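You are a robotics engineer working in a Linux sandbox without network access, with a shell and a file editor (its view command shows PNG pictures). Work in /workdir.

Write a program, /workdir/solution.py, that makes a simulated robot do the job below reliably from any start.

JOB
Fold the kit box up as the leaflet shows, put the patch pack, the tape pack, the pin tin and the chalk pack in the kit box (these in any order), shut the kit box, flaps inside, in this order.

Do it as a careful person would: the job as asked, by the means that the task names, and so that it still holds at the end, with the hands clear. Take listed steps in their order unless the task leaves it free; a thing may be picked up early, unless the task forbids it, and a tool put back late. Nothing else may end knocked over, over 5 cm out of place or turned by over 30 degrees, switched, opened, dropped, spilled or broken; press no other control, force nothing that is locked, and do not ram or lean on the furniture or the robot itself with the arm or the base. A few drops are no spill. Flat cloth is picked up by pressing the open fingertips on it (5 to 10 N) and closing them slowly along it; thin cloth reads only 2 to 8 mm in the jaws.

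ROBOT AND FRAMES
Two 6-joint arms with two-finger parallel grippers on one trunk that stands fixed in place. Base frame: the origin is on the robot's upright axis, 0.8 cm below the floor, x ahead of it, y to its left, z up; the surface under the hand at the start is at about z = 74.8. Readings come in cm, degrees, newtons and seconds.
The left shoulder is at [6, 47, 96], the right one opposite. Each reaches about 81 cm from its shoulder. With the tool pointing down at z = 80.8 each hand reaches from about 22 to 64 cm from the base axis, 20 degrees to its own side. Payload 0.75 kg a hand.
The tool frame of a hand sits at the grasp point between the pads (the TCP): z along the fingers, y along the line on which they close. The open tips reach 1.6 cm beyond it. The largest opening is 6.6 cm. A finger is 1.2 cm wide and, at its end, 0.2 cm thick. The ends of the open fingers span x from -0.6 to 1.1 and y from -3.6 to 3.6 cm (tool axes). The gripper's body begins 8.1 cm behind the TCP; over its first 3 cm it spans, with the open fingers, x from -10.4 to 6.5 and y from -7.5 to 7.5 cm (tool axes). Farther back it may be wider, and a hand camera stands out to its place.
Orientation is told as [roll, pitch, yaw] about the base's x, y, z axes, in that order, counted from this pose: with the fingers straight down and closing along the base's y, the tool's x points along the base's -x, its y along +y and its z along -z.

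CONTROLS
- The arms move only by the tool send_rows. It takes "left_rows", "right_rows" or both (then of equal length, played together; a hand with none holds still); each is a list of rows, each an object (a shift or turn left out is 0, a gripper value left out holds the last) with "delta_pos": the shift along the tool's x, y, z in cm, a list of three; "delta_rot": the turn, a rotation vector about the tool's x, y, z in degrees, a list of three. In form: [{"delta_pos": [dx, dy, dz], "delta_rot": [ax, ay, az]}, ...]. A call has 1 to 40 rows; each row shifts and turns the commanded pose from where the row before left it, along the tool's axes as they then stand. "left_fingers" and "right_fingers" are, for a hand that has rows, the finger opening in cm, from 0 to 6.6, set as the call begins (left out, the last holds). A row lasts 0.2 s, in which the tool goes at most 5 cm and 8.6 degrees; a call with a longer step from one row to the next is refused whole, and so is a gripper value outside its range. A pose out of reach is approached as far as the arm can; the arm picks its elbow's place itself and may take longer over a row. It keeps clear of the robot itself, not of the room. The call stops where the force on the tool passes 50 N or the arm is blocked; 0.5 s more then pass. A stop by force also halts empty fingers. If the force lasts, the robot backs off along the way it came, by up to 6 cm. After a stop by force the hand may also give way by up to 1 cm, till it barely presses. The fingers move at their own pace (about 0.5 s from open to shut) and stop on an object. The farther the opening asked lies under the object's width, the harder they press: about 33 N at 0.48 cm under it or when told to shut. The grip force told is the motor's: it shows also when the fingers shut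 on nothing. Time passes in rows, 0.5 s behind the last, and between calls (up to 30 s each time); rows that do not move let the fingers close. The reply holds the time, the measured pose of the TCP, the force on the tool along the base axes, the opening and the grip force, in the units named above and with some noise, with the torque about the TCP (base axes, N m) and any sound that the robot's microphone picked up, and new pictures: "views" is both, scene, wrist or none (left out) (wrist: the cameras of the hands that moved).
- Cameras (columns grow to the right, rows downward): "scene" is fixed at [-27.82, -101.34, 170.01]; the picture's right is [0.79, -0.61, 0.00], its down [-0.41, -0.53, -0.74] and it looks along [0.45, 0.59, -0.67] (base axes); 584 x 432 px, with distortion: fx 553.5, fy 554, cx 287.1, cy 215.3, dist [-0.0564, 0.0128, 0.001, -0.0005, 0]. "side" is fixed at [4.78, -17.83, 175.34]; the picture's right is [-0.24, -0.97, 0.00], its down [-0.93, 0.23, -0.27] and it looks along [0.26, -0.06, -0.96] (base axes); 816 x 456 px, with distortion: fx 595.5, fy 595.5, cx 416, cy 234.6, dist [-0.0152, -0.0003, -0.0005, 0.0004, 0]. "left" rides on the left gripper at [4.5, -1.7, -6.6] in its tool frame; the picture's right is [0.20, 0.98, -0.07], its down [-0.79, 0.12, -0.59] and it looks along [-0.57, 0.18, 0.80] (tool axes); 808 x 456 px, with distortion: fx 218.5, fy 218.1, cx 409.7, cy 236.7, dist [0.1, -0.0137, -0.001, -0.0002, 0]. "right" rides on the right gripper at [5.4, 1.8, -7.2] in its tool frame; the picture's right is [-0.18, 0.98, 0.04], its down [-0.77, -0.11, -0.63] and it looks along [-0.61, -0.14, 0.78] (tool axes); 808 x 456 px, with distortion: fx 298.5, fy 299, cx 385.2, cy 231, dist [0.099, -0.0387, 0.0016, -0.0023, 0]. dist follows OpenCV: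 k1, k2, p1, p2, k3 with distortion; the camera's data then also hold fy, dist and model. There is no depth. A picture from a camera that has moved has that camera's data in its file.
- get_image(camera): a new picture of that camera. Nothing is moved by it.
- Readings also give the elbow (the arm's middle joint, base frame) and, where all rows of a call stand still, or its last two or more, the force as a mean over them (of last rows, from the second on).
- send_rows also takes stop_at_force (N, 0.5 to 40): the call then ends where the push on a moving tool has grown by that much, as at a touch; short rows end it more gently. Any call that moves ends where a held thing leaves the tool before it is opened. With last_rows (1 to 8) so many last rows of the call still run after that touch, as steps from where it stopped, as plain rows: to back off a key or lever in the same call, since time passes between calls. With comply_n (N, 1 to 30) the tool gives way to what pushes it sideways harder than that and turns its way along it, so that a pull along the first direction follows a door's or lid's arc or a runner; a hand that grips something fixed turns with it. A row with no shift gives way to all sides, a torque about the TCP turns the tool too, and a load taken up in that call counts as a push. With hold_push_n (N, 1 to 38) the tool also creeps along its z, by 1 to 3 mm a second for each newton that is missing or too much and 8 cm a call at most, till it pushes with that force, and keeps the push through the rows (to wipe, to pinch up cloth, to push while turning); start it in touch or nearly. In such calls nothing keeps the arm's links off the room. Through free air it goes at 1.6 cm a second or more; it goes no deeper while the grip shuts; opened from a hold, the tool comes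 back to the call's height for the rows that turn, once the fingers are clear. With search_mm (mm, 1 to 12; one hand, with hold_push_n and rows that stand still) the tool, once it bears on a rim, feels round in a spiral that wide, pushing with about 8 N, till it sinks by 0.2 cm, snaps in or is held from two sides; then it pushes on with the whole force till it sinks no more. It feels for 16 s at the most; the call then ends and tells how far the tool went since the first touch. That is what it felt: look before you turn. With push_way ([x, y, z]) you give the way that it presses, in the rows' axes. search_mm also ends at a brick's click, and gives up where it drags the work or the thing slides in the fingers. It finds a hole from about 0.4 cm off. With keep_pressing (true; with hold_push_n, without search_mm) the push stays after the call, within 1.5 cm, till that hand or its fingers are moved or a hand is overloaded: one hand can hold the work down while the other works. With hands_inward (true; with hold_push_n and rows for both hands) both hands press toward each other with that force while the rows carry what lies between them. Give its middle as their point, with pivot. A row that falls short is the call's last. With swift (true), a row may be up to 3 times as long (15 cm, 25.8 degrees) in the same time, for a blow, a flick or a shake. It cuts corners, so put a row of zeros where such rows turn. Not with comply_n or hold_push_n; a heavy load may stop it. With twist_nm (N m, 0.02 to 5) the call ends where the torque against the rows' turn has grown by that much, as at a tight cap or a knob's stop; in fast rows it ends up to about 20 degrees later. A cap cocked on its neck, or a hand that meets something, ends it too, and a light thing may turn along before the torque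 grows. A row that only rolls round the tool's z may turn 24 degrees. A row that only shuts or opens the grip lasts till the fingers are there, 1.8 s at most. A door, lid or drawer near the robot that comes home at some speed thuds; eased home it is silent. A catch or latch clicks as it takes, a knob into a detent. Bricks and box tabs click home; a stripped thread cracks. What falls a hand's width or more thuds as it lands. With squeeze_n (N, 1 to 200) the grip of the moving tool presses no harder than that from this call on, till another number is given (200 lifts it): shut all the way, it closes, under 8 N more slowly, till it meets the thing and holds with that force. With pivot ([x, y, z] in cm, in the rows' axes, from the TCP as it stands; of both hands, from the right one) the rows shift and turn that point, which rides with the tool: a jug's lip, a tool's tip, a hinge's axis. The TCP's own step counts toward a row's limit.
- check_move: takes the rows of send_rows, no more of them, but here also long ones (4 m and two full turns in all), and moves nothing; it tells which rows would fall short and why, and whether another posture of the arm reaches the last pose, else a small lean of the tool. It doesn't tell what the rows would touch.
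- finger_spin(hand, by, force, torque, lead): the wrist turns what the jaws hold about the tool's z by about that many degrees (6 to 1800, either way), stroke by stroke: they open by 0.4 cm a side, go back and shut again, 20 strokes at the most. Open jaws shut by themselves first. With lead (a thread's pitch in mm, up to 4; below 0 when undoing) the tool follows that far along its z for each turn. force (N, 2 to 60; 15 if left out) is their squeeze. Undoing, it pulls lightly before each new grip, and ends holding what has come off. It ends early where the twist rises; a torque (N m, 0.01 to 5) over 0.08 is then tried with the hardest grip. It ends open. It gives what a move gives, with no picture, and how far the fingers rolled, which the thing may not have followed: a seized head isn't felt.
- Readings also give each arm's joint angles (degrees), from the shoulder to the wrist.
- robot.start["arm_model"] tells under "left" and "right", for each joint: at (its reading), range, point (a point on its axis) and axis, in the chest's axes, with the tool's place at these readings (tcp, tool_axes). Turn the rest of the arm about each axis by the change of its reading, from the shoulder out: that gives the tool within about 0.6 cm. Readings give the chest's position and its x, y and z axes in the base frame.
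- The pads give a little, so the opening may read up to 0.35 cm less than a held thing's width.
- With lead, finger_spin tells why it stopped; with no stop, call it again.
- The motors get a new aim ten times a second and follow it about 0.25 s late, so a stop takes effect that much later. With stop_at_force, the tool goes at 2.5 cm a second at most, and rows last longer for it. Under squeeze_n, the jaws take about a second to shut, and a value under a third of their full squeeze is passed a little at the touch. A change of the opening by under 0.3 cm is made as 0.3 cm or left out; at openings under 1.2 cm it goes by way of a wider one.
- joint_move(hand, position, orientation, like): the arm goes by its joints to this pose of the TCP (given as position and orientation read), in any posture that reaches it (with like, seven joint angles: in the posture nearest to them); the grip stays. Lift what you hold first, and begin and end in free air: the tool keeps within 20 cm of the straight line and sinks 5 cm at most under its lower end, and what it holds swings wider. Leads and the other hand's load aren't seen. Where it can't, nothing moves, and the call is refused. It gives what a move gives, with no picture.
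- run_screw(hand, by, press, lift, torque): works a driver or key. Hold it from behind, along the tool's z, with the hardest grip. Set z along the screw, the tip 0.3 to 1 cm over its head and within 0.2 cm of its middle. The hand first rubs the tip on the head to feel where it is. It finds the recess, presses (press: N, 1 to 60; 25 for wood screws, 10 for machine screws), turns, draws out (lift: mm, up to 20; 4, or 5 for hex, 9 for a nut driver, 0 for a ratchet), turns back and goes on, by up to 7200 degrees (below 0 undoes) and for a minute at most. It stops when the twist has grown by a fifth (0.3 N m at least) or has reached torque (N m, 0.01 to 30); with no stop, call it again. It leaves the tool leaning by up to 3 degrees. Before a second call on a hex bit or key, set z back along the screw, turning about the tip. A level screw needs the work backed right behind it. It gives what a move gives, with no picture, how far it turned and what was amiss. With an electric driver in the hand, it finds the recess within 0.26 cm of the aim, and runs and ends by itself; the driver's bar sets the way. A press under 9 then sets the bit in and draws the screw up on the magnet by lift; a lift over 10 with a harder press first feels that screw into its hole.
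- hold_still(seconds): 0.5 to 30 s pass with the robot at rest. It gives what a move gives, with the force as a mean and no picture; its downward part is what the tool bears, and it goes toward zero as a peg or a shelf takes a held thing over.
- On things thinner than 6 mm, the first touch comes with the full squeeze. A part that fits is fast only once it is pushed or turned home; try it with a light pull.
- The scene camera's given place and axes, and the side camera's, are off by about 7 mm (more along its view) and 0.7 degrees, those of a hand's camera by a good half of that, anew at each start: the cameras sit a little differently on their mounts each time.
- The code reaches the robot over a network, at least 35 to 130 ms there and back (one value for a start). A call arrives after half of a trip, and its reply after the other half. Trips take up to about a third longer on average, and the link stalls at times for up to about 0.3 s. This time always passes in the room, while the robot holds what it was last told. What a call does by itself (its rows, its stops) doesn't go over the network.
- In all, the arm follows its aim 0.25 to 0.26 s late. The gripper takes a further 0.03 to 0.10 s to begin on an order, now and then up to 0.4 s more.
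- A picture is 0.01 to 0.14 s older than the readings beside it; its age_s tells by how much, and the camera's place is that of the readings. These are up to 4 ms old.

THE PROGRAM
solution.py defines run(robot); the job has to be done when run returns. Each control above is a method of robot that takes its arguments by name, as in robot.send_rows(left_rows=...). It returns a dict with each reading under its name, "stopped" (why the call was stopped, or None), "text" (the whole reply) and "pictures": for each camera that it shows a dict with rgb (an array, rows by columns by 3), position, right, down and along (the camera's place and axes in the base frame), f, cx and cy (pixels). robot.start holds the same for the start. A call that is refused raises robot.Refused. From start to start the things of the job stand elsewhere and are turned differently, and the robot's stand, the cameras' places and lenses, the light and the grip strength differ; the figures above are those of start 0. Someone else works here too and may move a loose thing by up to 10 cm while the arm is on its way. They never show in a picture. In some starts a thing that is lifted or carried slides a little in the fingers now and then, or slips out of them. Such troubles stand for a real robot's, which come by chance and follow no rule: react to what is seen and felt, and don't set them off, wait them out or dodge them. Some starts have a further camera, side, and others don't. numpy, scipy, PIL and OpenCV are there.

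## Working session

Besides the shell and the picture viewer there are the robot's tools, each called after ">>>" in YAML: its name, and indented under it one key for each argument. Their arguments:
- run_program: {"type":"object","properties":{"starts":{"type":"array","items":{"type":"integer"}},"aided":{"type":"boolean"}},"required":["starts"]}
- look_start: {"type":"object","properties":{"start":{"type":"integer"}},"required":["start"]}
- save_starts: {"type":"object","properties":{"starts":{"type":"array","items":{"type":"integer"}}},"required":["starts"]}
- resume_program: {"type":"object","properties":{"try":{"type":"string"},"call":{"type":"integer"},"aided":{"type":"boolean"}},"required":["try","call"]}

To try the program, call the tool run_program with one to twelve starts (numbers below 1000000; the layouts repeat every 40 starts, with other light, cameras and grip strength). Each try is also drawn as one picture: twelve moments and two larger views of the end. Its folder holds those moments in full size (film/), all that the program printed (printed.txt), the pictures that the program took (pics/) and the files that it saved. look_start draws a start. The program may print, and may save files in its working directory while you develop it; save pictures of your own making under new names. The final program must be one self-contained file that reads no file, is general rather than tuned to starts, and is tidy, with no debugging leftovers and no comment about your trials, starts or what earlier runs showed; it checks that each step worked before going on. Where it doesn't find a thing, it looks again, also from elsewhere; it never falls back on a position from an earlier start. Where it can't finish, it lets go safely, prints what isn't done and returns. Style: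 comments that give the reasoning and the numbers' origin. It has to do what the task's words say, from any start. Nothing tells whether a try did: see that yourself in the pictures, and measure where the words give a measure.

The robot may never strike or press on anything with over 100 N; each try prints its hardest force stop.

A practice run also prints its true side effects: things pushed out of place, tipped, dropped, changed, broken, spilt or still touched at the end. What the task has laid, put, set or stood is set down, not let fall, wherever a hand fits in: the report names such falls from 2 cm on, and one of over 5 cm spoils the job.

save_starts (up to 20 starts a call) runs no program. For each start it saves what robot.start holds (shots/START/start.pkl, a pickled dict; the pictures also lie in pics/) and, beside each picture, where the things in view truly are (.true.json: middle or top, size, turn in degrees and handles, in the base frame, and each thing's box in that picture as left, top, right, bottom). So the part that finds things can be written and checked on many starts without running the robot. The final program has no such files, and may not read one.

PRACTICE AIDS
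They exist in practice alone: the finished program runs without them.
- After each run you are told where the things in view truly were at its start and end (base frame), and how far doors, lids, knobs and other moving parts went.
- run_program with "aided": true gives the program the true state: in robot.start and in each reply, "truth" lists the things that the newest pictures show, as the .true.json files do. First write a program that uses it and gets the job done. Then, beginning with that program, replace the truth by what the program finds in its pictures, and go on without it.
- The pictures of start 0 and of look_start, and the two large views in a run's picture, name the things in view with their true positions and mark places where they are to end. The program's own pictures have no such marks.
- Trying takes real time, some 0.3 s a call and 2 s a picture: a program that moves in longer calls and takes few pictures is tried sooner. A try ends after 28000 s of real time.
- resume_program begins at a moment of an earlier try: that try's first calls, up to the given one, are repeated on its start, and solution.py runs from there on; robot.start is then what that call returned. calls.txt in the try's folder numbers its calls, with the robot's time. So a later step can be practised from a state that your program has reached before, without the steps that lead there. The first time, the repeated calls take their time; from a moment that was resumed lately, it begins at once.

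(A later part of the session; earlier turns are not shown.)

```bash
cd /workdir && cat src/p6.py
```

```text
# ---------------------------------------------------------------- the folding steps
# All poses in this part are in the box frame.

# One hand's share in a step: the poses that it goes through, and what they were made from.
Part = namedtuple("Part", "hand choice poses opening")


def bent(out, degrees):
    """The direction of a panel that lay towards `out` and is bent up by so many degrees."""
    return out * cos(degrees) + UP * sin(degrees)


def slanted(tilt, roll):
    """Tool axes with the fingers tilted towards +Y; at roll 0 they close along X."""
    return turn(EX, tilt) @ turn(UP, roll) @ frame(-UP, EX)


def on_panel(angles, name, point):
    """Where a point, given on the flat blank, is when that panel is folded."""
    origin, axes = panel_poses(angles)[name]
    return origin + axes @ point


def holding_down(hand, y, tilts):
    """The ways for a shut hand to pin the flat card; a tilted fingertip stands on its corner."""
    axes = [slanted(tilt, roll) for tilt, roll in product(tilts, (0, 90, 180, 270))]
    return [Part(hand, None, [(EY * y + UP * (CARD + 0.5 * abs(a[2, 0])), a)], 0) for a in axes]


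class Step:
    """A step of the leaflet.

    `peak` holds the angles to which it bends its creases, `result` those that they
    spring back to, `least` those that the next steps can do with, and `scans` all
    that a look afterwards has to reckon with.
    """
    name, peak, result, least, scans = "", {}, {}, {}, []
    rounds = 1         # how often it has to be done when all goes well
    slant = 0          # how far off plumb the look afterwards has to be
    in_place = False   # whether it has to follow the step before without a move of the box

    def roles(self, angles):
        """For each hand that is needed, the parts that it could play."""
        raise NotImplementedError

    def shortfall(self, scene):
        return max(least - scene.box.angles[name] for name, least in self.least.items())


class Crease(Step):
    """One finger pins the card inside the crease while the other draws the panel's edge over it.

    The jaws span little more than the panel, so this takes several rounds: the
    steeper the panel stands, the farther inside the first finger can be set.
    """
    rounds = 3

    def __init__(self, panel, middle, peak, least):
        self.name, self.panel = f"folding up the {panel}", panel
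        self.peak, self.result, self.least = {panel: peak}, {panel: 0.6 * peak}, {panel: least}
        self.scans = [{panel: range(0, 112, 3)}]
        _, self.out, at, self.width, _ = PANELS[panel]
        self.crease = self.out * at + EY * middle

    def pose(self, flip, inset, tilt, opening):
        across = bent(self.out, tilt)
        pinned = self.crease - self.out * inset + UP * 0.25
        return pinned + across * opening / 2, frame(-bent(self.out, tilt + 90), flip * across)

    def roles(self, angles):
        first = 6.2 - self.width
        stages = (first, 0, OPEN), (first, 30, OPEN), (first, 50, OPEN), (3.2, 0, OPEN), (3.2, 45, 2.5)
        return [[Part(hand, flip, [self.pose(flip, *stage) for stage in stages], OPEN)
                 for hand, flip in product(HANDS, (1, -1))]]

    def run(self, job, part):
        start = job.box.angles[self.panel]
        if start < 17:
            self.lever(job, part.hand, part.choice)
        else:
            self.draw_over(job, part.hand, part.choice, start)

    def lever(self, job, hand, flip):
        """Nothing gets under a flat panel: squeeze against its edge and tip the hand.

        The outer finger starts 4 mm beyond the edge and 1 mm over the table, so that all
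        of the push is on the inner one. The arm leans inwards to take some of its load.
        """
        drive, inset = job.drive, 6.2 - self.width
        job.press(hand, self.pose(flip, inset, -1.4, OPEN), OPEN, 30)
        drive.arms[hand].force -= job.box.pose()[1] @ self.out * 0.45 * job.edge_squeeze
        drive.move(hand)
        drive.move(hand, fingers=0, squeeze_n=job.edge_squeeze, still=5)
        try:
            for tilts in np.linspace(2.5, 50, 20).reshape(5, 4):
                job.move(hand, *[self.pose(flip, inset, tilt, drive.opening(hand)) for tilt in tilts])
                drive.keep_push(hand, 29)
                if drive.opening(hand) < self.width - 1:
                    raise Setback("the panel's edge slipped off the finger")
        except Setback:
            job.edge_squeeze = min(job.edge_squeeze + 4, 19)
            raise
        drive.wait(5)
        for opening in (drive.opening(hand) + 0.4, OPEN):   # opening drives the lower finger into the table
            drive.arms[hand].force *= 0.6
            job.move(hand, self.pose(flip, inset, 50, opening), fingers=opening, still=2)
        job.move(hand, *[self.pose(flip, inset, tilt, OPEN) for tilt in range(45, -1, -5)])

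    def strokes(self, start, inset):
        """Tilts and openings at which the panel's edge stays on one spot of the outer pad."""
        on_pad, strokes = self.width * sin(start) - 0.1, [(0, inset + self.width * cos(start))]
        for angle in np.linspace(start, self.peak[self.panel], 9)[1:]:
            edge = self.out * inset + bent(self.out, angle) * self.width
            rolling = np.degrees(np.arctan2(edge[2], edge @ self.out) - np.arcsin(min(on_pad / norm(edge), 1)))
            if rolling > 48 and angle < 103:   # the hand can tip no farther, and the edge would jam
                break
            tilt = min(max(rolling, angle - 85, strokes[-1][0]), strokes[-1][0] + 12, 45)
            strokes.append((tilt, max(edge @ bent(self.out, tilt), inset * sin(angle) / sin(angle - tilt))))
        return strokes

    def draw_over(self, job, hand, flip, start):
        inset = min(6.1 - self.width * cos(start), 4.3)
        strokes = self.strokes(start, inset)
        job.press(hand, self.pose(flip, inset, 0, OPEN), OPEN, 26)
        for tilt, opening in strokes:   # the jaws only push when asked for less than is between them
            job.drive.keep_push(hand, 26)
            job.move(hand, self.pose(flip, inset, tilt, opening - 0.2), fingers=opening - 0.4, squeeze_n=9, degrees=3)
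        job.drive.wait(8)
        for tilt, opening in strokes[:1:-1]:   # ease it back, or it would fling the blank about
            job.drive.keep_push(hand, 12)
            job.move(hand, self.pose(flip, inset, tilt, opening), fingers=opening)


class Ear(Step):
    """The outer finger sweeps an ear round its upright crease while the other hand pins the blank.

    It pushes low down and with its flat inner face: pushed at the top, the side wall
    would lean in and jam the ear on the floor.
    """
    OPENING = 4.5

    def __init__(self, side, end):
        self.panel, self.wall = f"{side} {end} ear", f"{side} side"
        self.name = f"turning in the {self.panel}"
        self.peak, self.result = {self.panel: 160}, {self.wall: 83, self.panel: 93}
        self.least = {self.wall: 72, self.panel: 83}
        self.scans = [{self.wall: range(35, 96, 3), self.panel: range(0, 112, 3)}]
        self.x, self.y = (1 if side == "far" else -1), (1 if end == "front" else -1)

    def pose(self, axes, angle):
        """The fingertip 4.2 cm out along the ear, half a finger behind it and 7 mm over the floor."""
        angles = {**dict.fromkeys(PANELS, 0), self.wall: 80, self.panel: angle}
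        foot = on_panel(angles, self.panel, (9.2 * self.x, 12 * self.y, -0.5))
        return foot * (1, 1, 0) + UP - EX * self.x * self.OPENING / 2, axes

    def righting(self, axes, leaning_at):
        """Come down outside the side wall's top edge, and push the wall upright."""
        outside = 9.7 + WALL * cos(leaning_at)
        return [(np.array([self.x * (x - self.OPENING / 2), 4 * self.y, z]), axes)
                for x, z in ((outside, 7.5), (outside, 3.5 * sin(leaning_at)), (8.7, 3.5))]

    def roles(self, angles):
        if self.y > 0:
            holds, hand, tilts = holding_down("right", -7, (15, 30, 40)), "left", (-4, -15)
        else:
            holds, hand, tilts = holding_down("left", 7, (-15, -30, -40)), "right", (12, 28)
        pushes = []
        for axes in (slanted(tilt, roll) for tilt, roll in product(tilts, (0, 180))):
            sweep = [self.pose(axes, angle) for angle in (-30, 45, 100, 160)]
            pushes.append(Part(hand, axes, sweep + self.righting(axes, 65), self.OPENING))
        return [holds, pushes]

    def stand_wall_up(self, job, push, leaning_at):
        path = self.righting(push.choice, leaning_at)
        job.move(push.hand, *path, step=1.2)
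        job.drive.wait(8)
        job.move(push.hand, *path[::-1])

    def run(self, job, hold, push):
        def arc(start, end):
            return [self.pose(push.choice, angle) for angle in np.linspace(start, end, 14)]

        job.press(hold.hand, hold.poses[0], 0, 24)
        sweep, back = arc(min(job.box.angles[self.panel], 85) - 30, self.peak[self.panel]), arc(150, 70)
        job.approach(push.hand, sweep[0], self.OPENING)
        if job.box.angles[self.wall] < 74:
            self.stand_wall_up(job, push, job.box.angles[self.wall] - 5)
        job.move(push.hand, shifted(sweep[0], UP * 6.5), *sweep, step=1)
        job.drive.wait(9)
        job.move(push.hand, *back, shifted(back[-1], UP * 6.5))
        self.stand_wall_up(job, push, 65)   # the ear has pushed it out that far


class LiftFront(Step):
    """Lift the front wall by the standing inner wall, so that a finger will fit under it."""
    name = "lifting the front wall"
    peak, result, least = {"front": 62}, {"front": 33}, {"front": 20}
    scans = [{"front": range(0, 61, 4), "inner": range(40, 91, 5)}]

    @staticmethod
    def pose(flip, front):
        upright = 78 + 0.4 * front   # the soft inner crease gives, so the hand need not turn fully
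        root = EY * 8.16 + UP * CARD / 2 + bent(EY, front) * 5.98
        return root + bent(EY, upright) * 1.5, frame(-bent(EY, upright), flip * EY)

    def roles(self, angles):
        return [holding_down("right", -3.5, (28, 38)),
                [Part("left", flip, [self.pose(flip, a) for a in (0, 62)], 3) for flip in (1, -1)]]

    def run(self, job, hold, lift):
        job.press("right", hold.poses[0], 0, 22)
        arc = [self.pose(lift.choice, a) for a in np.linspace(job.box.angles["front"], self.peak["front"], 12)]
        job.approach("left", arc[0], 4.5)
        job.pinch("left", arc[0], 12)
        job.move("left", *arc)
        job.drive.wait(8)
        job.move("left", *[self.pose(lift.choice, a) for a in (55, 48, 41, 34)])
        job.drive.move("left", fingers=4.5, still=2)


class RollFront(Step):
    """Roll the front wall over the ears, and press it down till its tabs click into the floor.

    The left hand's jaws are a fork: the outer finger stands the wall up and backs it,
    the inner one draws the inner wall over and down. The right hand pins the blank
    meanwhile, and then presses on the fold that the fork holds together.
    """
    name = "locking the front wall"
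    result = peak = dict.fromkeys(
        ("front", "rim", "inner", "far side", "near side", "far front ear", "near front ear"), 90)
    scans = [{"front": range(20, 91, 5), "rim": (0, 20, 40, 60, 85), "inner": (65, 80, 95)},
             {"far side": range(70, 91, 4)}, {"near side": range(70, 91, 4)}]
    # Height of the outer fingertip, tilt and opening. The jaws narrow while they are still
    # high, so that the inner fingertip lands on the inner wall's face and not on its edge.
    OVER = ((5.2, 48, 4.2), (3.8, 45, 4.6), (3.6, 30, 4.2), (3.4, 22, 4.0), (3.2, 15, 3.7),
            (3.0, 5, 3.4), (2.5, 0, 2.8), (1.7, 0, 2.4), (1.7, 0, 1.6), (1.7, 0, 0.8))

    @staticmethod
    def fork(flip, y, z, tilt, opening):
        return np.array([2, y, z]) - bent(EY, -tilt) * opening / 2, frame(-bent(EY, 90 - tilt), flip * EY)

    def roles(self, angles):
        stages = (16, 1, 40, OPEN), (8.1, 5.2, 48, OPEN), (8.5, 2.5, 0, 2.8)
        on_fold = [(np.array([-6.3, 7.8, 5.85]), turn(EY, -lean) @ slanted(tilt, roll))
                   for (tilt, lean), roll in product(((15, 25), (25, 15), (28, 28)), (0, 180))]
        return [[hold._replace(poses=hold.poses + [pose])
                 for pose, hold in product(on_fold, holding_down("right", -3.5, [33]))],
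                [Part("left", flip, [self.fork(flip, *stage) for stage in stages], 4) for flip in (1, -1)]]

    def shortfall(self, scene):
        return max(80 - scene.box.angles["front"], 3 * (not scene.box.clicked))

    def run(self, job, hold, roll):
        job.press("right", hold.poses[0], 0, 22)
        if job.box.angles["front"] < 80:
            self.stand_up(job, roll.choice)
            self.roll_over(job, roll.choice, self.OVER)
        else:
            job.approach("left", roll.poses[-1], 2.8)
            self.roll_over(job, roll.choice, self.OVER[-4:])
        job.box.angles.update(self.result)
        job.drive.rise("right", 9)
        self.press_home(job, hold.poses[1])

    def stand_up(self, job, flip):
        front = np.clip(job.box.angles["front"], 30, 70)
        round_the_rim = [(front, 9.2, 25), (front - 8, 8.4, 30), (front - 23, 6.5, 35)]
        rising = np.linspace((front - 20, 4.2, 35), (92, 5, 48), 6)
        path = [self.fork(flip, 8.31 + radius * cos(angle), CARD / 2 + radius * sin(angle), tilt, OPEN)
                for angle, radius, tilt in [*round_the_rim, *rising]]
        job.approach("left", path[0], OPEN, height=3)
        job.move("left", *path, step=0.7, squeeze_n=200)
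        job.drive.settle("left", most=2)
        job.drive.move("left")
        job.drive.wait(5)

    def roll_over(self, job, flip, stages):
        drive = job.drive
        for z, tilt, opening in stages:
            job.move("left", self.fork(flip, 8.3, z, tilt, opening), fingers=opening, step=0.4, degrees=3, still=2)
            for _ in range(3 if opening < 3 else 9):   # it creeps over the ears' top edges
                if drive.at("left")[0][2] - drive.aim("left")[0][2] < 0.65:
                    break
                drive.wait(5)
            if drive.opening("left") > opening + 0.9:
                raise Setback("the inner wall stands crosswise in the jaws")

    @staticmethod
    def press_home(job, on_fold):
        """Only the fold's inner 5 mm give leverage, and the fork has drawn the box along: look first."""
        drive, clicks = job.drive, job.drive.clicks
        refit([job.approach("right", on_fold, 0)], job.box)
        for across in (0, 0.25, -0.25):
            drive.press("right", job.box.to_world(shifted(on_fold, EY * across)), 15)
            for push in (22, 28, 33, 37, 40, 42, 43):   # the robot stops at 50 N
                if drive.at("right")[0][2] < job.box.table + WALL - 0.6:   # it has slid off
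                    break
                drive.keep_push("right", push)
                drive.move("right", still=2)
                drive.wait(3)
            drive.rise("right", 3)
            if drive.clicks > clicks:
                job.box.clicked = True
                return


def on_lid(back, total, along, inside, x=0.0):
    """A point so far along the lid and off its inner face; total = back wall's angle + lid's."""
    crease = np.array([x, -8.16, CARD / 2]) + bent(-EY, back) * WALL
    return crease + bent(-EY, total) * along + bent(-EY, total + 90) * inside


class RaiseLid(Step):
    """Stand the back wall and the lid up by a wing, then break in the lid's crease."""
    name = "raising the back wall and the lid"
    peak, result = {"back": 90, "lid": 20}, {"back": 44, "lid": 27}
    scans = [{"back": range(0, 70, 6), "lid": np.arange(-12, 60, 1.5)}]

    @staticmethod
    def pose(choice, back, total, out=3.3):
        """The hand turns with the lid till it leans `most` degrees; then the wing turns between the pads."""
        side, flip, most = choice
        along = bent(-EY, total)
        across = side * EX * cos(68) + bent(-EY, total + 90) * sin(68)
        slant = min(55, most - total)
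        axes = frame(-along * cos(slant) - across * sin(slant), flip * np.cross(along, across))
        return on_lid(back, total, 12.1, 0, side * 8.2) + across * out + axes[:, 2], axes

    def roles(self, angles):
        return [holding_down("left", 1.5, (-30, -38)),
                [Part("right", choice, [self.pose(choice, *at) for at in ((0, 0), (35, 52), (90, 110), (50, 112))], 3)
                 for choice in product((1, -1), (1, -1), (110, 98))]]

    def shortfall(self, scene):
        return 52 - scene.box.lid_angles()[1]

    def run(self, job, hold, lift):
        job.press("left", hold.poses[0], 0, 20)
        start = job.box.lid_angles()
        job.approach("right", self.pose(lift.choice, *start), 4, height=6)
        job.pinch("right", self.pose(lift.choice, *start), 8)
        for goal, seconds in (((10, 28), 0.5), ((92, 109), 9), ((50, 112), 8), ((45, 74), 0.5)):
            job.move("right", *[self.pose(lift.choice, *at) for at in np.linspace(start, goal, 8)], step=1)
            job.drive.wait(seconds)
            start = goal
        job.drive.move("right", fingers=3, still=2)
        job.move("right", self.pose(lift.choice, *start, out=8))


class WingsIn(Step):
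    """Both hands squeeze the wings in and lower the lid till the side walls hold them."""
    name = "bringing the lid's wings inside"
    result = {"back": 86, "lid": 58, "far wing": 86, "near wing": 86}
    peak = result
    scans = [{"back": range(30, 91, 6), "lid": np.arange(6, 92, 1.5)},
             {"tuck": range(0, 112, 4)}, {"far wing": range(40, 92, 4)}, {"near wing": range(40, 92, 4)}]

    @staticmethod
    def pose(side, choice, back, total, x, inside, along=10.5):
        tilt, flip = choice
        axes = frame(turn(EX, side * tilt) @ bent(-side * EX, -62), flip * np.array([side, 0.15, 0]))
        return on_lid(back, total, along, inside, side * x), axes

    def roles(self, angles):
        stages = (42, 68, 14, 0), (42, 68, 7.8, 2.2), (90, 158, 7.8, 2.2), (90, 158, 12, 2.2)
        return [[Part(hand, (side, choice), [self.pose(side, choice, *stage) for stage in stages], 0)
                 for choice in product((20, 0), (1, -1))] for hand, side in (("right", 1), ("left", -1))]

    def shortfall(self, scene):
        return max((72, 125) - scene.box.lid_angles())

    def run(self, job, *parts):
        def move(*stages):
            job.drive.move_both({part.hand: [job.box.to_world(self.pose(*part.choice, *stage)) for stage in stages]
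                                 for part in parts}, step=0.5)

        back, total = job.box.lid_angles()
        for part in parts:
            job.approach(part.hand, self.pose(*part.choice, back, total, 14, 0), 0, height=2)
        move((back, total, 12, 1.9), (back, total, 10, 1.9))
        for part in parts:
            job.drive.arms[part.hand].force = job.box.pose()[1] @ EX * -2.5 * part.choice[0]
        move((back, total, 7.8, 2.2))
        # The wings pass the back ears only with the back wall upright: keep drawing the lid outwards.
        move(*[(back, total, 7.8, 2.2, 10.5 + pull) for back, total, pull in (
            (70, 90, 0), (90, 108, 0.2), (90, 120, 0.4), (90, 132, 0.7), (90, 145, 1), (90, 158, 1.2))])
        job.drive.wait(8)
        for part in parts:
            job.drive.arms[part.hand].force = np.zeros(3)
        move((90, 158, 12, 2.2, 11.7))


class Shut(Step):
    """Lower the lid while the left hand steers the tuck flap past the front wall, and press it home."""
    name, slant, in_place = "shutting the lid", 55, True
    result = peak = {"back": 89, "lid": 91}
    scans = WingsIn.scans[:1]

    @staticmethod
    def on_top(axes, total):
        return on_lid(90, total, 9, -0.2), axes

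    @staticmethod
    def on_tuck(axes, total, tuck):
        """Half a finger's thickness makes 12 degrees at the middle of the flap."""
        return on_lid(90, total, 15.35 + 2.45 * cos(tuck - 12), 2.45 * sin(tuck - 12)), axes

    def roles(self, angles):
        tops = [slanted(tilt, roll) for tilt, roll in product((20, 35), (0, 70, 110, 180, 250, 290))]
        return [[Part("right", axes, [self.on_top(axes, total) for total in (130, 182)], 0) for axes in tops],
                [Part("left", axes, [self.on_tuck(axes, 157, 50), self.on_tuck(axes, 168, 108)], 3)
                 for axes in (slanted(-55, 180), slanted(-55, 0))]]

    def shortfall(self, scene):
        return 175 - scene.box.lid_angles()[1]

    def run(self, job, top, tuck):
        drive, start = job.drive, min(job.box.lid_angles()[1] - 8, 157)
        job.approach("right", self.on_top(top.choice, start), 0, height=4)
        job.move("right", *[self.on_top(top.choice, total) for total in np.linspace(start, 157, 4)], step=0.5)
        if job.box.lid_angles()[1] < 168:   # from 163 degrees on, the flap's edge is below the wall's top
            job.box.angles.update(back=90, lid=67)
            job.approach("left", self.on_tuck(tuck.choice, 157, 50), 3, height=4)
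            job.move("left", *[self.on_tuck(tuck.choice, 157, angle) for angle in (50, 80, 108)], step=0.5)
            drive.move_both({"left": [job.box.to_world(self.on_tuck(tuck.choice, 168, 108))],
                             "right": [job.box.to_world(self.on_top(top.choice, 168))]}, step=0.4)
            if drive.at("right")[0][2] - drive.aim("right")[0][2] > 0.5:
                raise Setback("the tuck flap stands on the front wall")
            job.move("left", shifted(self.on_tuck(tuck.choice, 168, 108), EY * 7 + UP * 6))
        job.move("right", *[self.on_top(top.choice, total) for total in (168, 174, 180, 184)], step=0.3)
        drive.keep_push("right", 10)
        drive.move("right")
        drive.wait(12)
```

```bash
cd /workdir && cat src/p1.py
```

```text
"""Fold the kit box, pack the four things and shut the lid with its flaps inside.

Lengths are in cm, angles in degrees (joint vectors in radians), forces in N.
A pose is (point, axes); a hand's point lies midway between its fingertips.

The box frame has its origin on the table under the middle of the floor panel,
Y towards the front wall and X towards the side wall that is farther from the robot.

Three properties of the card shape every step:
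  * A crease keeps about 0.6 of the largest angle it was held at, so a panel that
    has to stand upright is bent to about 150 degrees first.
  * Card edges stick on the fingers (friction about 1.3), so a finger follows the
    arc of the panel that it moves and is never meant to slide on it.
  * The blank slides under a fraction of a newton, so a finger always holds it down.
"""
from collections import namedtuple
from functools import cached_property
from itertools import combinations, product

import cv2
import numpy as np
from scipy import ndimage
from scipy.spatial import cKDTree
from scipy.spatial.distance import cdist
from scipy.spatial.transform import Rotation

HANDS = ("left", "right")
EX, EY, UP = np.eye(3)
OPEN = 6.6


class Setback(Exception):
    """A step did not go as it should; it can be tried again after a new look."""


# ---------------------------------------------------------------- geometry

def cos(degrees):
    return np.cos(np.radians(degrees))


def sin(degrees):
    return np.sin(np.radians(degrees))


def norm(v):
    return np.linalg.norm(v, axis=-1)


def unit(v):
    v = np.asarray(v, float)
    return v / (norm(v)[..., None] + 1e-12)


def other(hand):
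    return HANDS[hand == "left"]


def about(index, radians):
    """Rotation matrices about the x, y or z axis (index 0, 1, 2), for any array of angles."""
    i, j = (index + 1) % 3, (index + 2) % 3
    R = np.zeros(np.shape(radians) + (3, 3))
    R[..., index, index] = 1
    R[..., i, i] = R[..., j, j] = np.cos(radians)
    R[..., j, i] = np.sin(radians)
    R[..., i, j] = -R[..., j, i]
    return R


def turn(axis, degrees):
    return cv2.Rodrigues(np.radians(degrees) * np.asarray(axis, float))[0]


def frame(z, y):
    """Tool axes with the fingers along z, closing as nearly as possible along y."""
    z = unit(z)
    y = unit(y - z * np.dot(y, z))
    return np.column_stack([np.cross(y, z), y, z])


def turn_between(a, b):
    """Rotation vector from pose a to pose b, in a's axes and in degrees."""
    return np.degrees(Rotation.from_matrix(a[1].T @ b[1]).as_rotvec())


def blend(a, b, t):
    return a[0] + (b[0] - a[0]) * t, a[1] @ turn(turn_between(a, b), t)


def steps_between(a, b, shift, degrees):
    return max(1, int(np.ceil(max(norm(b[0] - a[0]) / shift, norm(turn_between(a, b)) / degrees))))


def shifted(pose, by):
    return pose[0] + by, pose[1]


def wrapped(degrees, period=360):
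    return (degrees + period / 2) % period - period / 2


# ---------------------------------------------------------------- the arms

# Link geometry, as robot.start["arm_model"] gives it.
SHOULDER = {"left": np.array([6.0, 47.0, 96.0]), "right": np.array([6.0, -47.0, 96.0])}
UPPER_ARM, FOREARM, WRIST_TO_TIP, TCP_TO_TIP = 30.585, 30.0, 21.63, 1.65
UPPER_ARM_CRANK = np.radians(11.23)
FLANGE = np.array([[0, 0, 1.0], [0, 1, 0], [-1, 0, 0]])
POINTING_DOWN = np.diag([-1.0, 1.0, -1.0])
READING_SIGN = {"left": np.array([-1, 1, 1, -1, 1, -1]), "right": np.ones(6)}

# Working range of the joints: a little inside their limits, and with the wrist bent
# by 12 degrees or more, since its two rolls swing wildly when it is straight.
JOINT_LOW = np.array([-100, -95, 5, -110, 12, -172])
JOINT_HIGH = np.array([100, 68, 165, 110, 123, 172])

# How far each joint trails its command, identified from commanded against read angles:
# degrees per N m of outer load, degrees per N m of own weight, and the friction band.
JOINT_GIVE = np.array([0.8, 0.15, 0.12, 0.85, 0.32, 3.5])
JOINT_SAG = np.array([0, -0.152, -0.114, -0.75, -0.3, 0])
JOINT_BAND = np.array([0.1, 0.166, 0.38, 0.18, 0.23, 0.2])
JOINT_BAND_PER_LOAD = np.array([0, 0.094, 0, 0, 0, 0])

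# Spheres (x, y, z, radius; tool axes, from the fingertips) that cover the gripper's body:
# finger rail, bracket on the -x side, camera on the +x side, motor and wrist.
BODY = np.array([
    (0, 5.5, -11.5, 2.2), (0, -5.5, -11.5, 2.2), (0, 2.2, -12, 2.7), (0, -2.2, -12, 2.7),
    (-8.7, 0, -13.3, 2.9), (-5, 0, -14, 2.3), (5, 1.4, -8.8, 1.5), (5, -1.4, -8.8, 1.5),
    (3, 0, -11.5, 2.0), (0, 0, -16.5, 3.2), (0, 0, -21.6, 3.6)])


def hand_spheres(opening):
    """BODY followed by spheres along the two tapered fingers."""
    fingers = [(0, side * (opening / 2 + out), z, radius) for side in (1, -1)
               for out, z, radius in ((0.9, -8, 1.9), (0.7, -5, 1.7), (0.3, -2, 0.9))]
    return np.vstack([BODY, fingers])


def carried_by(pose, points):
    """Points given in the axes of a pose (or of an array of poses), in the outer frame."""
    return pose[0][..., None, :] + points[..., :3] @ np.swapaxes(pose[1], -1, -2)


def chain(hand, q):
    """The hand's pose, and a point on each joint's axis with that axis."""
    waist = about(2, q[0])
    elbow = SHOULDER[hand] + (waist @ about(1, q[1] + UPPER_ARM_CRANK))[:, 2] * UPPER_ARM
    forearm = waist @ about(1, q[1] + q[2] - np.pi / 2)
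    wrist = elbow + forearm[:, 0] * FOREARM
    rolled = forearm @ about(0, q[3])
    axes = rolled @ about(1, q[4]) @ about(0, q[5]) @ FLANGE
    points = np.array([SHOULDER[hand], SHOULDER[hand], elbow, wrist, wrist, wrist])
    lines = np.array([UP, waist[:, 1], waist[:, 1], forearm[:, 0], rolled[:, 1], axes[:, 2]])
    return (wrist + axes[:, 2] * WRIST_TO_TIP, axes), points, lines


def forward(hand, q):
    return chain(hand, q)[0]


def inverse(hand, pose):
    """Joint angles for a pose (or an array of poses), and the room left in cm.

    The room is negative out of reach; 4 degrees to a joint's limit count as 1 cm.
    """
    point, axes = pose
    wrist = point - axes[..., 2] * WRIST_TO_TIP - SHOULDER[hand]
    out, span = norm(wrist[..., :2]), norm(wrist)
    waist = np.arctan2(wrist[..., 1], wrist[..., 0])
    corner = (UPPER_ARM ** 2 + span ** 2 - FOREARM ** 2) / (2 * UPPER_ARM * span)
    lean = np.arctan2(out, wrist[..., 2]) - np.arccos(np.clip(corner, -1, 1))
    dip = np.arctan2(UPPER_ARM * np.cos(lean) - wrist[..., 2], out - UPPER_ARM * np.sin(lean))
    M = about(1, -dip) @ about(2, -waist) @ axes @ FLANGE.T
    shoulder = lean - UPPER_ARM_CRANK
    q = np.stack([waist, shoulder, dip - shoulder + np.pi / 2,
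                  np.arctan2(M[..., 1, 0], -M[..., 2, 0]), np.arccos(np.clip(M[..., 0, 0], -1, 1)),
                  np.arctan2(M[..., 0, 1], M[..., 0, 2])], axis=-1)
    to_limits = np.minimum(np.degrees(q) - JOINT_LOW, JOINT_HIGH - np.degrees(q)).min(axis=-1)
    return q, np.minimum(to_limits / 4, UPPER_ARM + FOREARM - 0.6 - span)


def weight_torques(pose, points, lines):
    """Torque (N m) of the arm's own weight about each joint, from three lumped masses."""
    lumps = ((1, 0.8, 0.3 * points[1] + 0.7 * points[2]),
             (2, 0.75, 0.4 * points[2] + 0.6 * points[3]),
             (5, 0.75, points[3] + pose[1] @ [-1, 0, 8]))
    torques = np.zeros(6)
    for last, mass, centre in lumps:
        torques[:last + 1] += force_torques(centre, -UP * mass * 9.81, points, lines)[:last + 1]
    return torques


def force_torques(at, force, points, lines):
    return np.sum(np.cross((at - points) / 100, force) * lines, axis=1)


def read_pose(reply, hand):
    axes = Rotation.from_euler("xyz", reply[hand + "_orientation"], degrees=True).as_matrix()
    axes = axes @ POINTING_DOWN
    return reply[hand + "_position"] + axes[:, 2] * TCP_TO_TIP, axes


def tool_centre(pose):
    return shifted(pose, -pose[1][:, 2] * TCP_TO_TIP)


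class Arm:
    """One arm's calibration, and the command that makes its soft joints end up at their aim."""

    def __init__(self, hand, reply):
        self.hand = hand
        self.offset = np.zeros(6)            # true joint angles minus read ones
        self.mount = camera_mount(reply, hand)
        self.mat_colours = []                # the mat as this arm's camera has shown it so far
        self.sent = read_pose(reply, hand)   # the pose that the robot was last told
        self.q = inverse(hand, self.sent)[0]  # the joint readings aimed at
        self.way = np.zeros(6)               # direction in which each joint last moved
        self.trim = np.zeros(6)              # degrees added after a look at the readings
        self.force = np.zeros(3)             # force that the fingertips are to exert
        self.shut = False                    # whether the fingers were last told to shut

    def pose(self):
        return forward(self.hand, self.q + self.offset)

    def solve(self, pose):
        q, room = inverse(self.hand, pose)
        if room < -0.5:
            raise Setback(f"a pose is out of the {self.hand} hand's reach")
        return q - self.offset

    def command_for(self, q):
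        """Aim at q and return the pose to send: q plus sag, friction band and load."""
        change = np.degrees(q - self.q)
        self.q = q
        if not self.force[2]:   # on the table, a jump across the band would change the push by 15 N
            self.way = np.clip(self.way + change / 0.1, -1, 1)
        self.trim *= np.exp(-np.abs(change).max() / 15)
        pose, points, lines = chain(self.hand, q)
        weight = weight_torques(pose, points, lines)
        lag = (JOINT_SAG * weight + self.way * (JOINT_BAND + JOINT_BAND_PER_LOAD * np.abs(weight))
               + JOINT_GIVE * force_torques(pose[0], self.force, points, lines) + self.trim)
        return forward(self.hand, q + np.radians(lag))


class Drive:
    """Moves both hands through true poses, and keeps the latest readings."""

    def __init__(self, robot):
        self.robot = robot
        self.reply = robot.start
        self.arms = {hand: Arm(hand, robot.start) for hand in HANDS}
        self.clicks = 0

    def aim(self, hand):
        return self.arms[hand].pose()

    def joints(self, hand):
        return inverse(hand, read_pose(self.reply, hand))[0]

    def at(self, hand):
        return forward(hand, self.joints(hand) + self.arms[hand].offset)

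    def opening(self, hand):
        return self.reply[hand + "_opening"]

    def push(self, hand):
        return self.reply[hand + "_wrist_force"][2]

    def take(self, reply):
        self.reply = reply
        self.clicks += sum(line.count("click") for line in reply["text"].split("\n")
                           if line.startswith("heard"))

    def wait(self, seconds):
        self.take(self.robot.hold_still(seconds=seconds))

    def play(self, tracks, **options):
        """Run joint tracks of equal length, cut into rows of legal size and calls of 40."""
        rows = {hand: [] for hand in tracks}
        for hand, arm in self.arms.items():
            arm.shut = options.get(hand + "_fingers", not arm.shut) == 0
        for qs in zip(*tracks.values()):
            legs = {hand: (self.arms[hand].sent, self.arms[hand].command_for(q))
                    for hand, q in zip(tracks, qs)}
            count = max(steps_between(a, b, 4.5, 8.4) for a, b in legs.values())
            for hand, (a, b) in legs.items():
                poses = [tool_centre(blend(a, b, i / count)) for i in range(count + 1)]
                rows[hand] += [{"delta_pos": (p[1].T @ (n[0] - p[0])).tolist(),
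                                "delta_rot": turn_between(p, n).tolist()}
                               for p, n in zip(poses, poses[1:])]
                self.arms[hand].sent = b
        for first in range(0, max(map(len, rows.values())), 40):
            part = {hand + "_rows": rows[hand][first:first + 40] for hand in tracks}
            self.take(self.robot.send_rows(**part, **options))
            if self.reply["stopped"]:
                return self.after_stop(tracks, options)
            if "out of reach" in self.reply["text"]:   # the robot has dropped the rows that were left
                for hand in tracks:
                    self.start_from_readings(hand)
                    self.resend(hand)
                raise Setback("a move fell short")

    def after_stop(self, tracks, options):
        """The robot takes card between half-open jaws for a held thing; then the move just goes on."""
        aims = {hand: (arm.q, arm.force) for hand, arm in self.arms.items()}
        for hand in HANDS:
            self.start_from_readings(hand)
        if "left the tool" not in self.reply["stopped"] or all(self.arms[hand].shut for hand in tracks):
            raise Setback(f"the move was {self.reply['stopped']}")
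        leader = next(iter(tracks))
        left = len(tracks[leader]) - norm(tracks[leader] - self.joints(leader)).argmin()
        for hand, (_, force) in aims.items():
            self.arms[hand].force = force
        self.play({hand: tracks.get(hand, [aims[hand][0]] * left)[-left:] for hand in HANDS}, **options)

    def start_from_readings(self, hand):
        """After a stop the robot holds the pose that it has got to."""
        arm = self.arms[hand]
        arm.force, arm.way, arm.trim = np.zeros(3), np.zeros(6), np.zeros(6)
        arm.q = self.joints(hand)
        arm.sent = arm.command_for(arm.q)

    def move_both(self, paths, step=2.5, degrees=6.5, still=0, **options):
        """Go straight through lists of poses, at most step cm and so many degrees a row."""
        paths = {hand: [self.aim(hand)] + path for hand, path in paths.items()}
        tracks = {hand: [] for hand in paths}
        for legs in zip(*(zip(path, path[1:]) for path in paths.values())):
            count = max(steps_between(a, b, step, degrees) for a, b in legs)
            for hand, (a, b) in zip(paths, legs):
                tracks[hand] += [self.arms[hand].solve(blend(a, b, (i + 1) / count))
                                 for i in range(count)]
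        self.play({hand: track + track[-1:] * still for hand, track in tracks.items()}, **options)

    def move(self, hand, *poses, fingers=None, **options):
        if fingers is not None:
            options[hand + "_fingers"] = float(np.clip(fingers, 0, OPEN))
        self.move_both({hand: list(poses) or [self.aim(hand)]}, **options)

    def rise(self, hand, height, **options):
        """Take the load off the fingertips, then go straight up as far as the arm reaches."""
        self.arms[hand].force = np.zeros(3)
        poses = [shifted(self.aim(hand), UP * h) for h in np.linspace(0, height, 5)]
        self.move(hand, *[p for p in poses if inverse(hand, p)[1] > -0.5], step=4, **options)

    def settle(self, hand, most=1.2):
        """Read what the lag model has missed, so that the next move makes up for it."""
        arm = self.arms[hand]
        miss = norm(self.at(hand)[0] - arm.pose()[0])
        if miss > most:
            raise Setback(f"the {hand} hand is held {miss:.1f} cm off its aim")
        arm.trim += 0.7 * np.degrees(arm.q - self.joints(hand))

    def keep_push(self, hand, newtons):
        """Correct the downward push of the next move by what the last reading lacks."""
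        force = self.arms[hand].force
        force[2] = np.clip(force[2] - 0.7 * (newtons - self.push(hand)), -2 * newtons, 0)

    def press(self, hand, pose, newtons):
        """From just above a surface: line up, touch down and bear on it."""
        self.move(hand, shifted(pose, UP * 0.7))
        self.settle(hand)
        self.move(hand, pose, step=0.35)
        self.arms[hand].force = -UP * 0.7 * newtons
        for _ in range(4):
            self.move(hand)
            if self.push(hand) > 0.85 * newtons:
                return
            self.keep_push(hand, newtons)
        if self.push(hand) < 0.5 * newtons:
            raise Setback(f"the {hand} hand found nothing to press on")

    def resend(self, hand):
        """Rows are relative, so tell the robot the absolute pose again whenever it is safe."""
        arm = self.arms[hand]
        point, axes = tool_centre(arm.sent)
        angles = Rotation.from_matrix(axes @ POINTING_DOWN).as_euler("xyz", degrees=True)
        posture = np.insert(np.degrees(arm.q) * READING_SIGN[hand], 2, 0)
        try:
            self.take(self.robot.joint_move(
                hand=hand, position=point.tolist(), orientation=angles.tolist(), like=posture.tolist()))
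        except self.robot.Refused:
            pass
        if norm(self.at(hand)[0] - arm.pose()[0]) > 2.5:
            self.start_from_readings(hand)
            raise Setback(f"the {hand} hand did not get where it was sent")
```

```bash
cd /workdir && cat src/p5.py; cat dev/hook.py; tail -12 runs/060_start139/log.txt | cut -c1-200; tail -6 runs/060_start139/calls.txt | cut -c1-400;  tail -6 runs/060_start140/log.txt | cut -c1-200
```

```text
class Scene:
    """All that is known of the table and of what lies on it."""

    def __init__(self):
        self.box = Box(table=74.5)   # the task's figure; calibration finds the true height
        self.things = {}             # those on the table, in the base frame
        self.packed = {}             # those in the box, in its frame
        self.room = None

    def find(self, views, name=None, within=np.inf):
        """Note where some views show one thing, or all; returns whether any was seen."""
        anywhere = carried_by(self.box.pose(), EY * 30)[0]
        expected = {n: self.things[n].middle if n in self.things else anywhere for n in SIZES}
        in_box = name is not None and np.abs(self.box.to_box(expected[name])).max() < 8
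        found = find_things(views, expected, self.box.table + CARD * in_box, within)
        found = {n: thing for n, thing in found.items() if name in (n, None)}
        self.things.update(found)
        return bool(found)

    def map(self, views):
        self.find(views)
        self.room = Room(views, self.box, self.things.values())

    def card_and_things(self, without=None):
        in_box = np.vstack([card_cloud(self.box.angles)] + [thing.cloud() for thing in self.packed.values()])
        on_table = [thing.cloud() for name, thing in self.things.items() if name != without]
        return cKDTree(np.vstack(on_table + [carried_by(self.box.pose(), in_box)]))

    def gap(self, centres, radii):
        gaps = [platform_gap(centres), centres[:, 2] - self.box.table]
        if self.room:
            gaps += [self.room.gap(centres), self.card_and_things().query(centres)[0]]
        return (np.min(gaps, axis=0) - radii).min()


# ---------------------------------------------------------------- moving about

def bearing_from(hand, point):
    away = point - SHOULDER[hand]
    return np.degrees(np.arctan2(away[1], away[0]))


def leaning(bearing, tilt, heading):
    """Tool axes with the fingers tilted towards `bearing` and the camera facing `heading`."""
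    return turn([sin(bearing), -cos(bearing), 0], tilt) @ turn(UP, heading) @ POINTING_DOWN


def spheres_gap(a, b):
    return (norm(a[0][:, None] - b[0]) - a[1][:, None] - b[1]).min()


class Pilot:
    """Takes the hands through free air and points their cameras."""

    # Drawn in above the robot's platform, out of the other hand's way and sight.
    REST = {"left": (np.array([27.0, 38, 104]), POINTING_DOWN),
            "right": (np.array([27.0, -42, 104]), POINTING_DOWN)}

    def __init__(self, drive, scene):
        self.drive, self.scene = drive, scene
        self.at_work = set()   # hands that must not be sent out of the way

    def gap(self, hand, track, opening, berth=2.5):
        """The least room that the arm has along a joint track; the other arm gets an extra berth."""
        second = self.drive.arms[other(hand)]
        spheres = [np.concatenate(part) for part in zip(*(
            arm_spheres(hand, q + self.drive.arms[hand].offset, opening) for q in track))]
        beside = arm_spheres(second.hand, second.q + second.offset, self.drive.opening(second.hand))
        return min(self.scene.gap(*spheres), spheres_gap(spheres, beside) - berth * (second.hand not in self.at_work))

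    def route(self, hand, pose, opening):
        """The lowest clear joint track to a pose, and its gap; leaning the upper arm back lifts it."""
        start, goal = self.drive.arms[hand].q, self.drive.arms[hand].solve(pose)
        wanted = min(2.5, self.gap(hand, [start, goal], opening) - 0.2)
        routes = []
        for lean, draw in ((0, 0), (7, 0), (9, 5), (15, 0), (20, 12), (28, 0), (38, 22), (50, 15)):
            lift = np.radians([0, -lean, draw, 0, 0, 0])
            lifted = [np.clip(q + lift, np.radians(JOINT_LOW - 2), np.radians(JOINT_HIGH + 2)) for q in (start, goal)]
            corners = [start] + lifted * (lean > 0) + [goal]
            track = [a + (b - a) * t for a, b in zip(corners, corners[1:])
                     for t in np.linspace(0, 1, 2 + int(np.degrees(norm((b - a) * [2, 2, 2, 1, 1, 1])) / 8))[1:]]
            routes.append((self.gap(hand, track, opening), track))
            if routes[-1][0] >= wanted:
                break
        return max(routes, key=lambda route: route[0])

    def travel(self, hand, pose, fingers=None):
        widest = max(self.drive.opening(hand), fingers or 0)
        gap, track = self.route(hand, pose, widest)
        if gap < min(1, self.gap(hand, track, widest, berth=-99)) and pose is not self.REST[hand]:
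            self.make_room(hand)
            _, track = self.route(hand, pose, widest)
        at_start, on_the_way = (self.gap(hand, qs, widest, berth=0) for qs in ([self.drive.arms[hand].q], track))
        if on_the_way < min(0, at_start) - 0.6:
            raise Setback(f"the {hand} hand has no free way to {pose[0].round().tolist()}")
        self.drive.play({hand: track + track[-1:]}, **({} if fingers is None else {hand + "_fingers": fingers}))

    def park(self, hand):
        if norm(self.drive.aim(hand)[0] - self.REST[hand][0]) > 4:
            self.travel(hand, self.REST[hand])

    def make_room(self, hand):
        """Send the other hand to its rest unless it is at work; this one may have to leave first."""
        if other(hand) not in self.at_work:
            try:
                self.park(other(hand))
            except Setback:
                self.park(hand)
                self.park(other(hand))

    def view_from(self, hand, pose, fingers=OPEN):
        self.travel(hand, pose, float(fingers))
        self.drive.resend(hand)
        self.drive.move(hand, views="wrist")
        return View(self.drive, hand)

    def viewpoints(self, hand, target, seen_at):
        """Free poses that have a target at one of the given points of the tool frame."""
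        bearing, found = bearing_from(hand, target), []
        for point, tilt, swing, heading in product(seen_at, (0, 18, 35, 50), (0, 50, -50), range(-180, 180, 30)):
            axes = leaning(bearing + swing, tilt, heading)
            pose = target - axes @ point, axes
            q, room = inverse(hand, pose)
            looks_down = (axes @ self.drive.arms[hand].mount[1])[2, 2] < -cos(75)
            if (tilt or not swing) and looks_down and room > 1 and self.gap(hand, [q], OPEN, berth=-99) > 3:
                found.append(pose)
        return found


def most_varied(hand, poses, count):
    """So many of the poses that differ most in their joint angles, sorted by wrist roll."""
    joints = np.reshape([inverse(hand, pose)[0] for pose in poses], (-1, 6)) * [2, 2, 2, 1.5, 2, 1]
    chosen = [0][:len(poses)]
    while len(chosen) < min(count, len(poses)):
        chosen.append(norm(joints[:, None] - joints[chosen]).min(axis=1).argmax())
    return [poses[i] for i in sorted(chosen, key=lambda i: joints[i, 5])]




# ======== dev hook
import pickle, time, zlib, base64, os, traceback
np.set_printoptions(precision=1, suppress=True, linewidth=200)
USE_TRUTH = globals().get('USE_TRUTH', False)
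VERBOSE = globals().get('VERBOSE', ())
WARM = globals().get('WARM')
FINE = globals().get('FINE', ())
STOP_AFTER = globals().get('STOP_AFTER')
_print = print
def print(*a):
    with open('log.txt', 'a') as f: _print(*a, file=f)
    if str(a[0]).startswith(('Stopped', 'The ', 'sim ', 'Crash')): _print(*[str(x)[:420 if str(a[0]) == 'Crash' else 130] for x in a])
TN = {'front': 'front wall', 'rim': 'wall top', 'inner': 'inner wall', 'back': 'back wall', 'lid': 'lid', 'tuck': 'lid flap'}
for a, b in (('far', 'left'), ('near', 'right')):
    TN.update({a + ' side': b + ' side', a + ' front ear': b + ' front ear', a + ' back ear': b + ' back ear', a + ' wing': b + ' lid wing'})
def short(n): return ''.join(w[0] for w in n.split()) if ' ' in n else n[:2]
TRUTH, LOG, LAST = {}, {}, {}
def true_angles(): return {n: TRUTH['kit box ' + t]['now'] for n, t in TN.items() if 'kit box ' + t in TRUTH}
def dump(kind, data):
    with open('log.pkl', 'ab') as f: pickle.dump((kind, data), f)
def packed_views(views):
    return [dict({k: v for k, v in w.__dict__.items() if k in ('q', 'focal', 'centre')}, arm=w.arm.hand, rgb=cv2.imencode('.png', w.rgb)[1], clear=cv2.imencode('.png', w.clear)[1]) for w in views]
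def arms_state(job): return {h: (a.offset, a.mount, list(a.mat_colours)) for h, a in job.drive.arms.items()}
_take = Drive.take
def take(self, reply):
    _take(self, reply); TRUTH.update({t['name']: dict(t, t=reply['t']) for t in reply.get('truth') or []})
    for l in reply['text'].split('\n'):
        if l.startswith('heard'): print('   [%d] %s' % (reply['t'], l))
Drive.take = take
def peek(job):
    if 'truth' in job.drive.robot.start or TRUTH:
        for cam in [c for c in ('side', 'scene') if c in LOG.get('cams', ('scene',))][:2 if FINE else 1]:
            r = job.drive.robot.get_image(camera=cam)
            TRUTH.update({t['name']: dict(t, t=job.drive.reply['t']) for t in r.get('truth') or []})
def changed():
    A = true_angles(); s = ' '.join('%s=%d' % (short(n), v) for n, v in A.items() if abs(v - LAST.get(n, 0)) > 2.5)
    LAST.update({n: v for n, v in A.items() if abs(v - LAST.get(n, 0)) > 2.5}); return s
_move, _wait = Drive.move_both, Drive.wait
def report(d, tag, hands):
    job = LOG['job']
    if job.left_to_do and job.pilot.at_work and any(v in job.left_to_do[0].name for v in VERBOSE):
        peek(job); B = job.box.pose()[1]
        print('     ', tag, *['%s %s e%s F%s w%.2f/%d t%.1f' % (h[0], job.box.to_box(d.at(h)[0]), (d.at(h)[0] - d.aim(h)[0]) @ B, np.round(np.array(d.reply[h + '_wrist_force']) @ B).astype(int), d.opening(h), d.reply[h + '_gripper_force'], np.degrees(np.arcsin(d.at(h)[1][2, 1]))) for h in hands], changed())
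def move_both(self, paths, *a, **k):
    n = len(next(iter(paths.values()))); fine = LOG['job'].left_to_do and any(v in LOG['job'].left_to_do[0].name for v in FINE) and n < 9
    for part in [{h: p[i:i + 1] for h, p in paths.items()} for i in range(n)] if fine and n else [paths]:
        _move(self, part, *a, **k); LOG['hands'] = list(paths); report(self, 'm', paths)
def wait(self, s): _wait(self, s); report(self, 'w', LOG['hands'])
Drive.move_both, Drive.wait = move_both, wait
_track = track
def track(views, box, scans, reach):
    job = LOG['job']; before = (box.place.copy(), dict(box.angles), box.table); creases = [n for s in scans for n in s]
    if reach < 3:
        peek(job)
        dump('look', dict(views=packed_views(views), arms=arms_state(job), before=before, creases=creases, truth=dict(TRUTH), t=job.drive.reply['t'], step=job.left_to_do[0].name if job.left_to_do else 'end', things={n: tuple(t) for n, t in job.scene.things.items()}))
    A = true_angles(); share = _track(views, box, scans, reach)
    fresh = lambda n: '' if TRUTH['kit box ' + TN[n]]['t'] > job.drive.reply['t'] - 12 else '?'
    print('   [%d] look%s %.2f %s d%s' % (job.drive.reply['t'], '' if reach < 3 else reach, share, box.place, box.place - before[0]), *['%s=%d%s' % (short(n), box.angles[n], '(%d%s)' % (A[n], fresh(n)) if n in A else '') for n in creases], '|', *[c for c in changed().split() if c.split('=')[0] not in map(short, creases)])
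    return share
_find = Scene.find
def find(self, views, *a, **k):
    job = LOG['job']; before = {n: tuple(t) for n, t in self.things.items()}; r = _find(self, views, *a, **k)
    print('   find', a, k, r, *[(n[:2], t.middle[:2], round(t.heading), round(float(t.length), 1), round(float(t.width), 1), 'd', (t.middle - before[n][0])[:2] if n in before else None) for n, t in self.things.items() if a and n == a[0]])
    if 1: dump('find', dict(args=(a, k), views=packed_views(views), arms=arms_state(job), before=(self.box.place.copy(), dict(self.box.angles), self.box.table), things=before, truth=dict(TRUTH), t=job.drive.reply['t']))
    return r
Scene.find = find
_cal = calibrate
def calibrate(*a):
    r = _cal(*a); print('   calibrate %.2f' % r); return r
_was = seems_moved
def seems_moved(view, box):
    job = LOG['job']; dump('near', dict(views=packed_views([view]), arms=arms_state(job), before=(box.place.copy(), dict(box.angles), box.table), truth=dict(TRUTH), t=job.drive.reply['t'], step=job.left_to_do[0].name))
    return _was(view, box)
def save_state(job):
    S = job.scene; room = dict(S.room.__dict__); room['distance'] = np.packbits(room['distance'] <= 0), room['distance'].shape
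    dump('state', dict(t=job.drive.reply['t'], left=[x.name for x in job.left_to_do], name=job.left_to_do[0].name, arms={h: a.__dict__ for h, a in job.drive.arms.items()}, box=S.box.__dict__, things={n: tuple(t) for n, t in S.things.items()}, packed={n: tuple(t) for n, t in S.packed.items()}, room=room, cams=LOG['cams'], reply={k: v for k, v in job.drive.reply.items() if k not in ('pictures', 'truth')}))
def load_scene(S, W):
    S.box.__dict__.update(W['box']); S.things = {n: Thing(*t) for n, t in W['things'].items()}
    S.packed = {n: Thing(*t) for n, t in W['packed'].items()}; S.room = Room.__new__(Room); S.room.__dict__.update(W['room']); bits, shape = S.room.distance; solid = np.unpackbits(bits)[:np.prod(shape)].reshape(shape) > 0
    S.room.distance = np.float32(ndimage.distance_transform_edt(~solid) - ndimage.distance_transform_edt(solid))
_carry = Job.carry_out
def carry_out(self, step):
    save_state(self); _carry(self, step)
    if STOP_AFTER and STOP_AFTER in step.name: self.left_to_do.pop(0); save_state(self); raise GeneratorExit('dev stop')
Job.carry_out = carry_out
_init = Job.__init__
def init(self, robot):
    LOG['job'] = self; LOG['cams'] = list(robot.start.get('pictures') or ())
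    if not WARM: return _init(self, robot)
    W = min(pickle.loads(zlib.decompress(base64.b64decode(WARM))), key=lambda w: sum(norm(np.subtract(w['reply'][h + '_position'], robot.start[h + '_position'])) for h in HANDS)); LOG['cams'] = W['cams']
    Arm.__init__ = lambda s, hand, reply: s.__dict__.update({'shut': False, **W['arms'][hand]})
    _init(self, robot); self.drive.reply = W['reply']; load_scene(self.scene, W); self.left_to_do = STEPS[[s.name for s in STEPS].index(W['name']):] if type(W['left']) is int else [s for n in W['left'] for s in STEPS if s.name == n]
    def survey(): self.planner = Planner(self.scene, self.left_to_do)
    self.survey = survey
Job.__init__ = init
_job_run = Job.run
def job_run(self):
    try: _job_run(self)
    except Setback: raise
    except Exception: print(traceback.format_exc()); print('Crash', traceback.format_exc()[-400:]); raise
Job.run = job_run
_run = run
def run(robot):
    t0 = time.time()
    try: _run(robot)
    except GeneratorExit as e: print(e)
    except Exception: print(traceback.format_exc()); print('Crash', traceback.format_exc()[-400:])
    print('sim %d real %d' % (LOG['job'].drive.reply['t'], time.time() - t0))
   calibrate 0.93
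   find () {} True
Stopped: a move fell short. Not done: folding up the far side; folding up the near side; folding up the inner; turning in the far back ear; turning in the near back ear; turning in the far front ear; 
sim 79 real 58
33 64.4 s joint_move
34 65.2 s send_rows
35 71.8 s send_rows
36 72.5 s joint_move
37 74.5 s send_rows
38 79.9 s send_rows
   calibrate 0.95
   find () {} True
Stopped: a move fell short. Not done: folding up the far side; folding up the near side; folding up the inner; turning in the far back ear; turning in the near back ear; turning in the far front ear; 
sim 82 real 61
```

```bash
cd /workdir && ls runs/060_start139 runs/060_start139/pics | head -40; cat runs/060_start139/printed.txt | tail -20 | cut -c1-400
```

```text
runs/060_start139:
calls.txt
film
film.png
log.pkl
log.txt
pics
printed.txt
solution.py

runs/060_start139/pics:
000_left.json
000_left.png
000_right.json
000_right.png
000_scene.json
000_scene.png
000_side.json
000_side.png
003_left.json
003_left.png
007_left.json
007_left.png
011_left.json
011_left.png
014_left.json
014_left.png
018_right.json
018_right.png
022_right.json
022_right.png
026_right.json
026_right.png
029_right.json
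029_right.png
033_right.json
033_right.png
038_right.json
038_right.png
044_right.json
Stopped: a move fell short. Not done: folding up the far side; folding up the near side; folding up the inner; turning in the far 
sim 79 real 58
```

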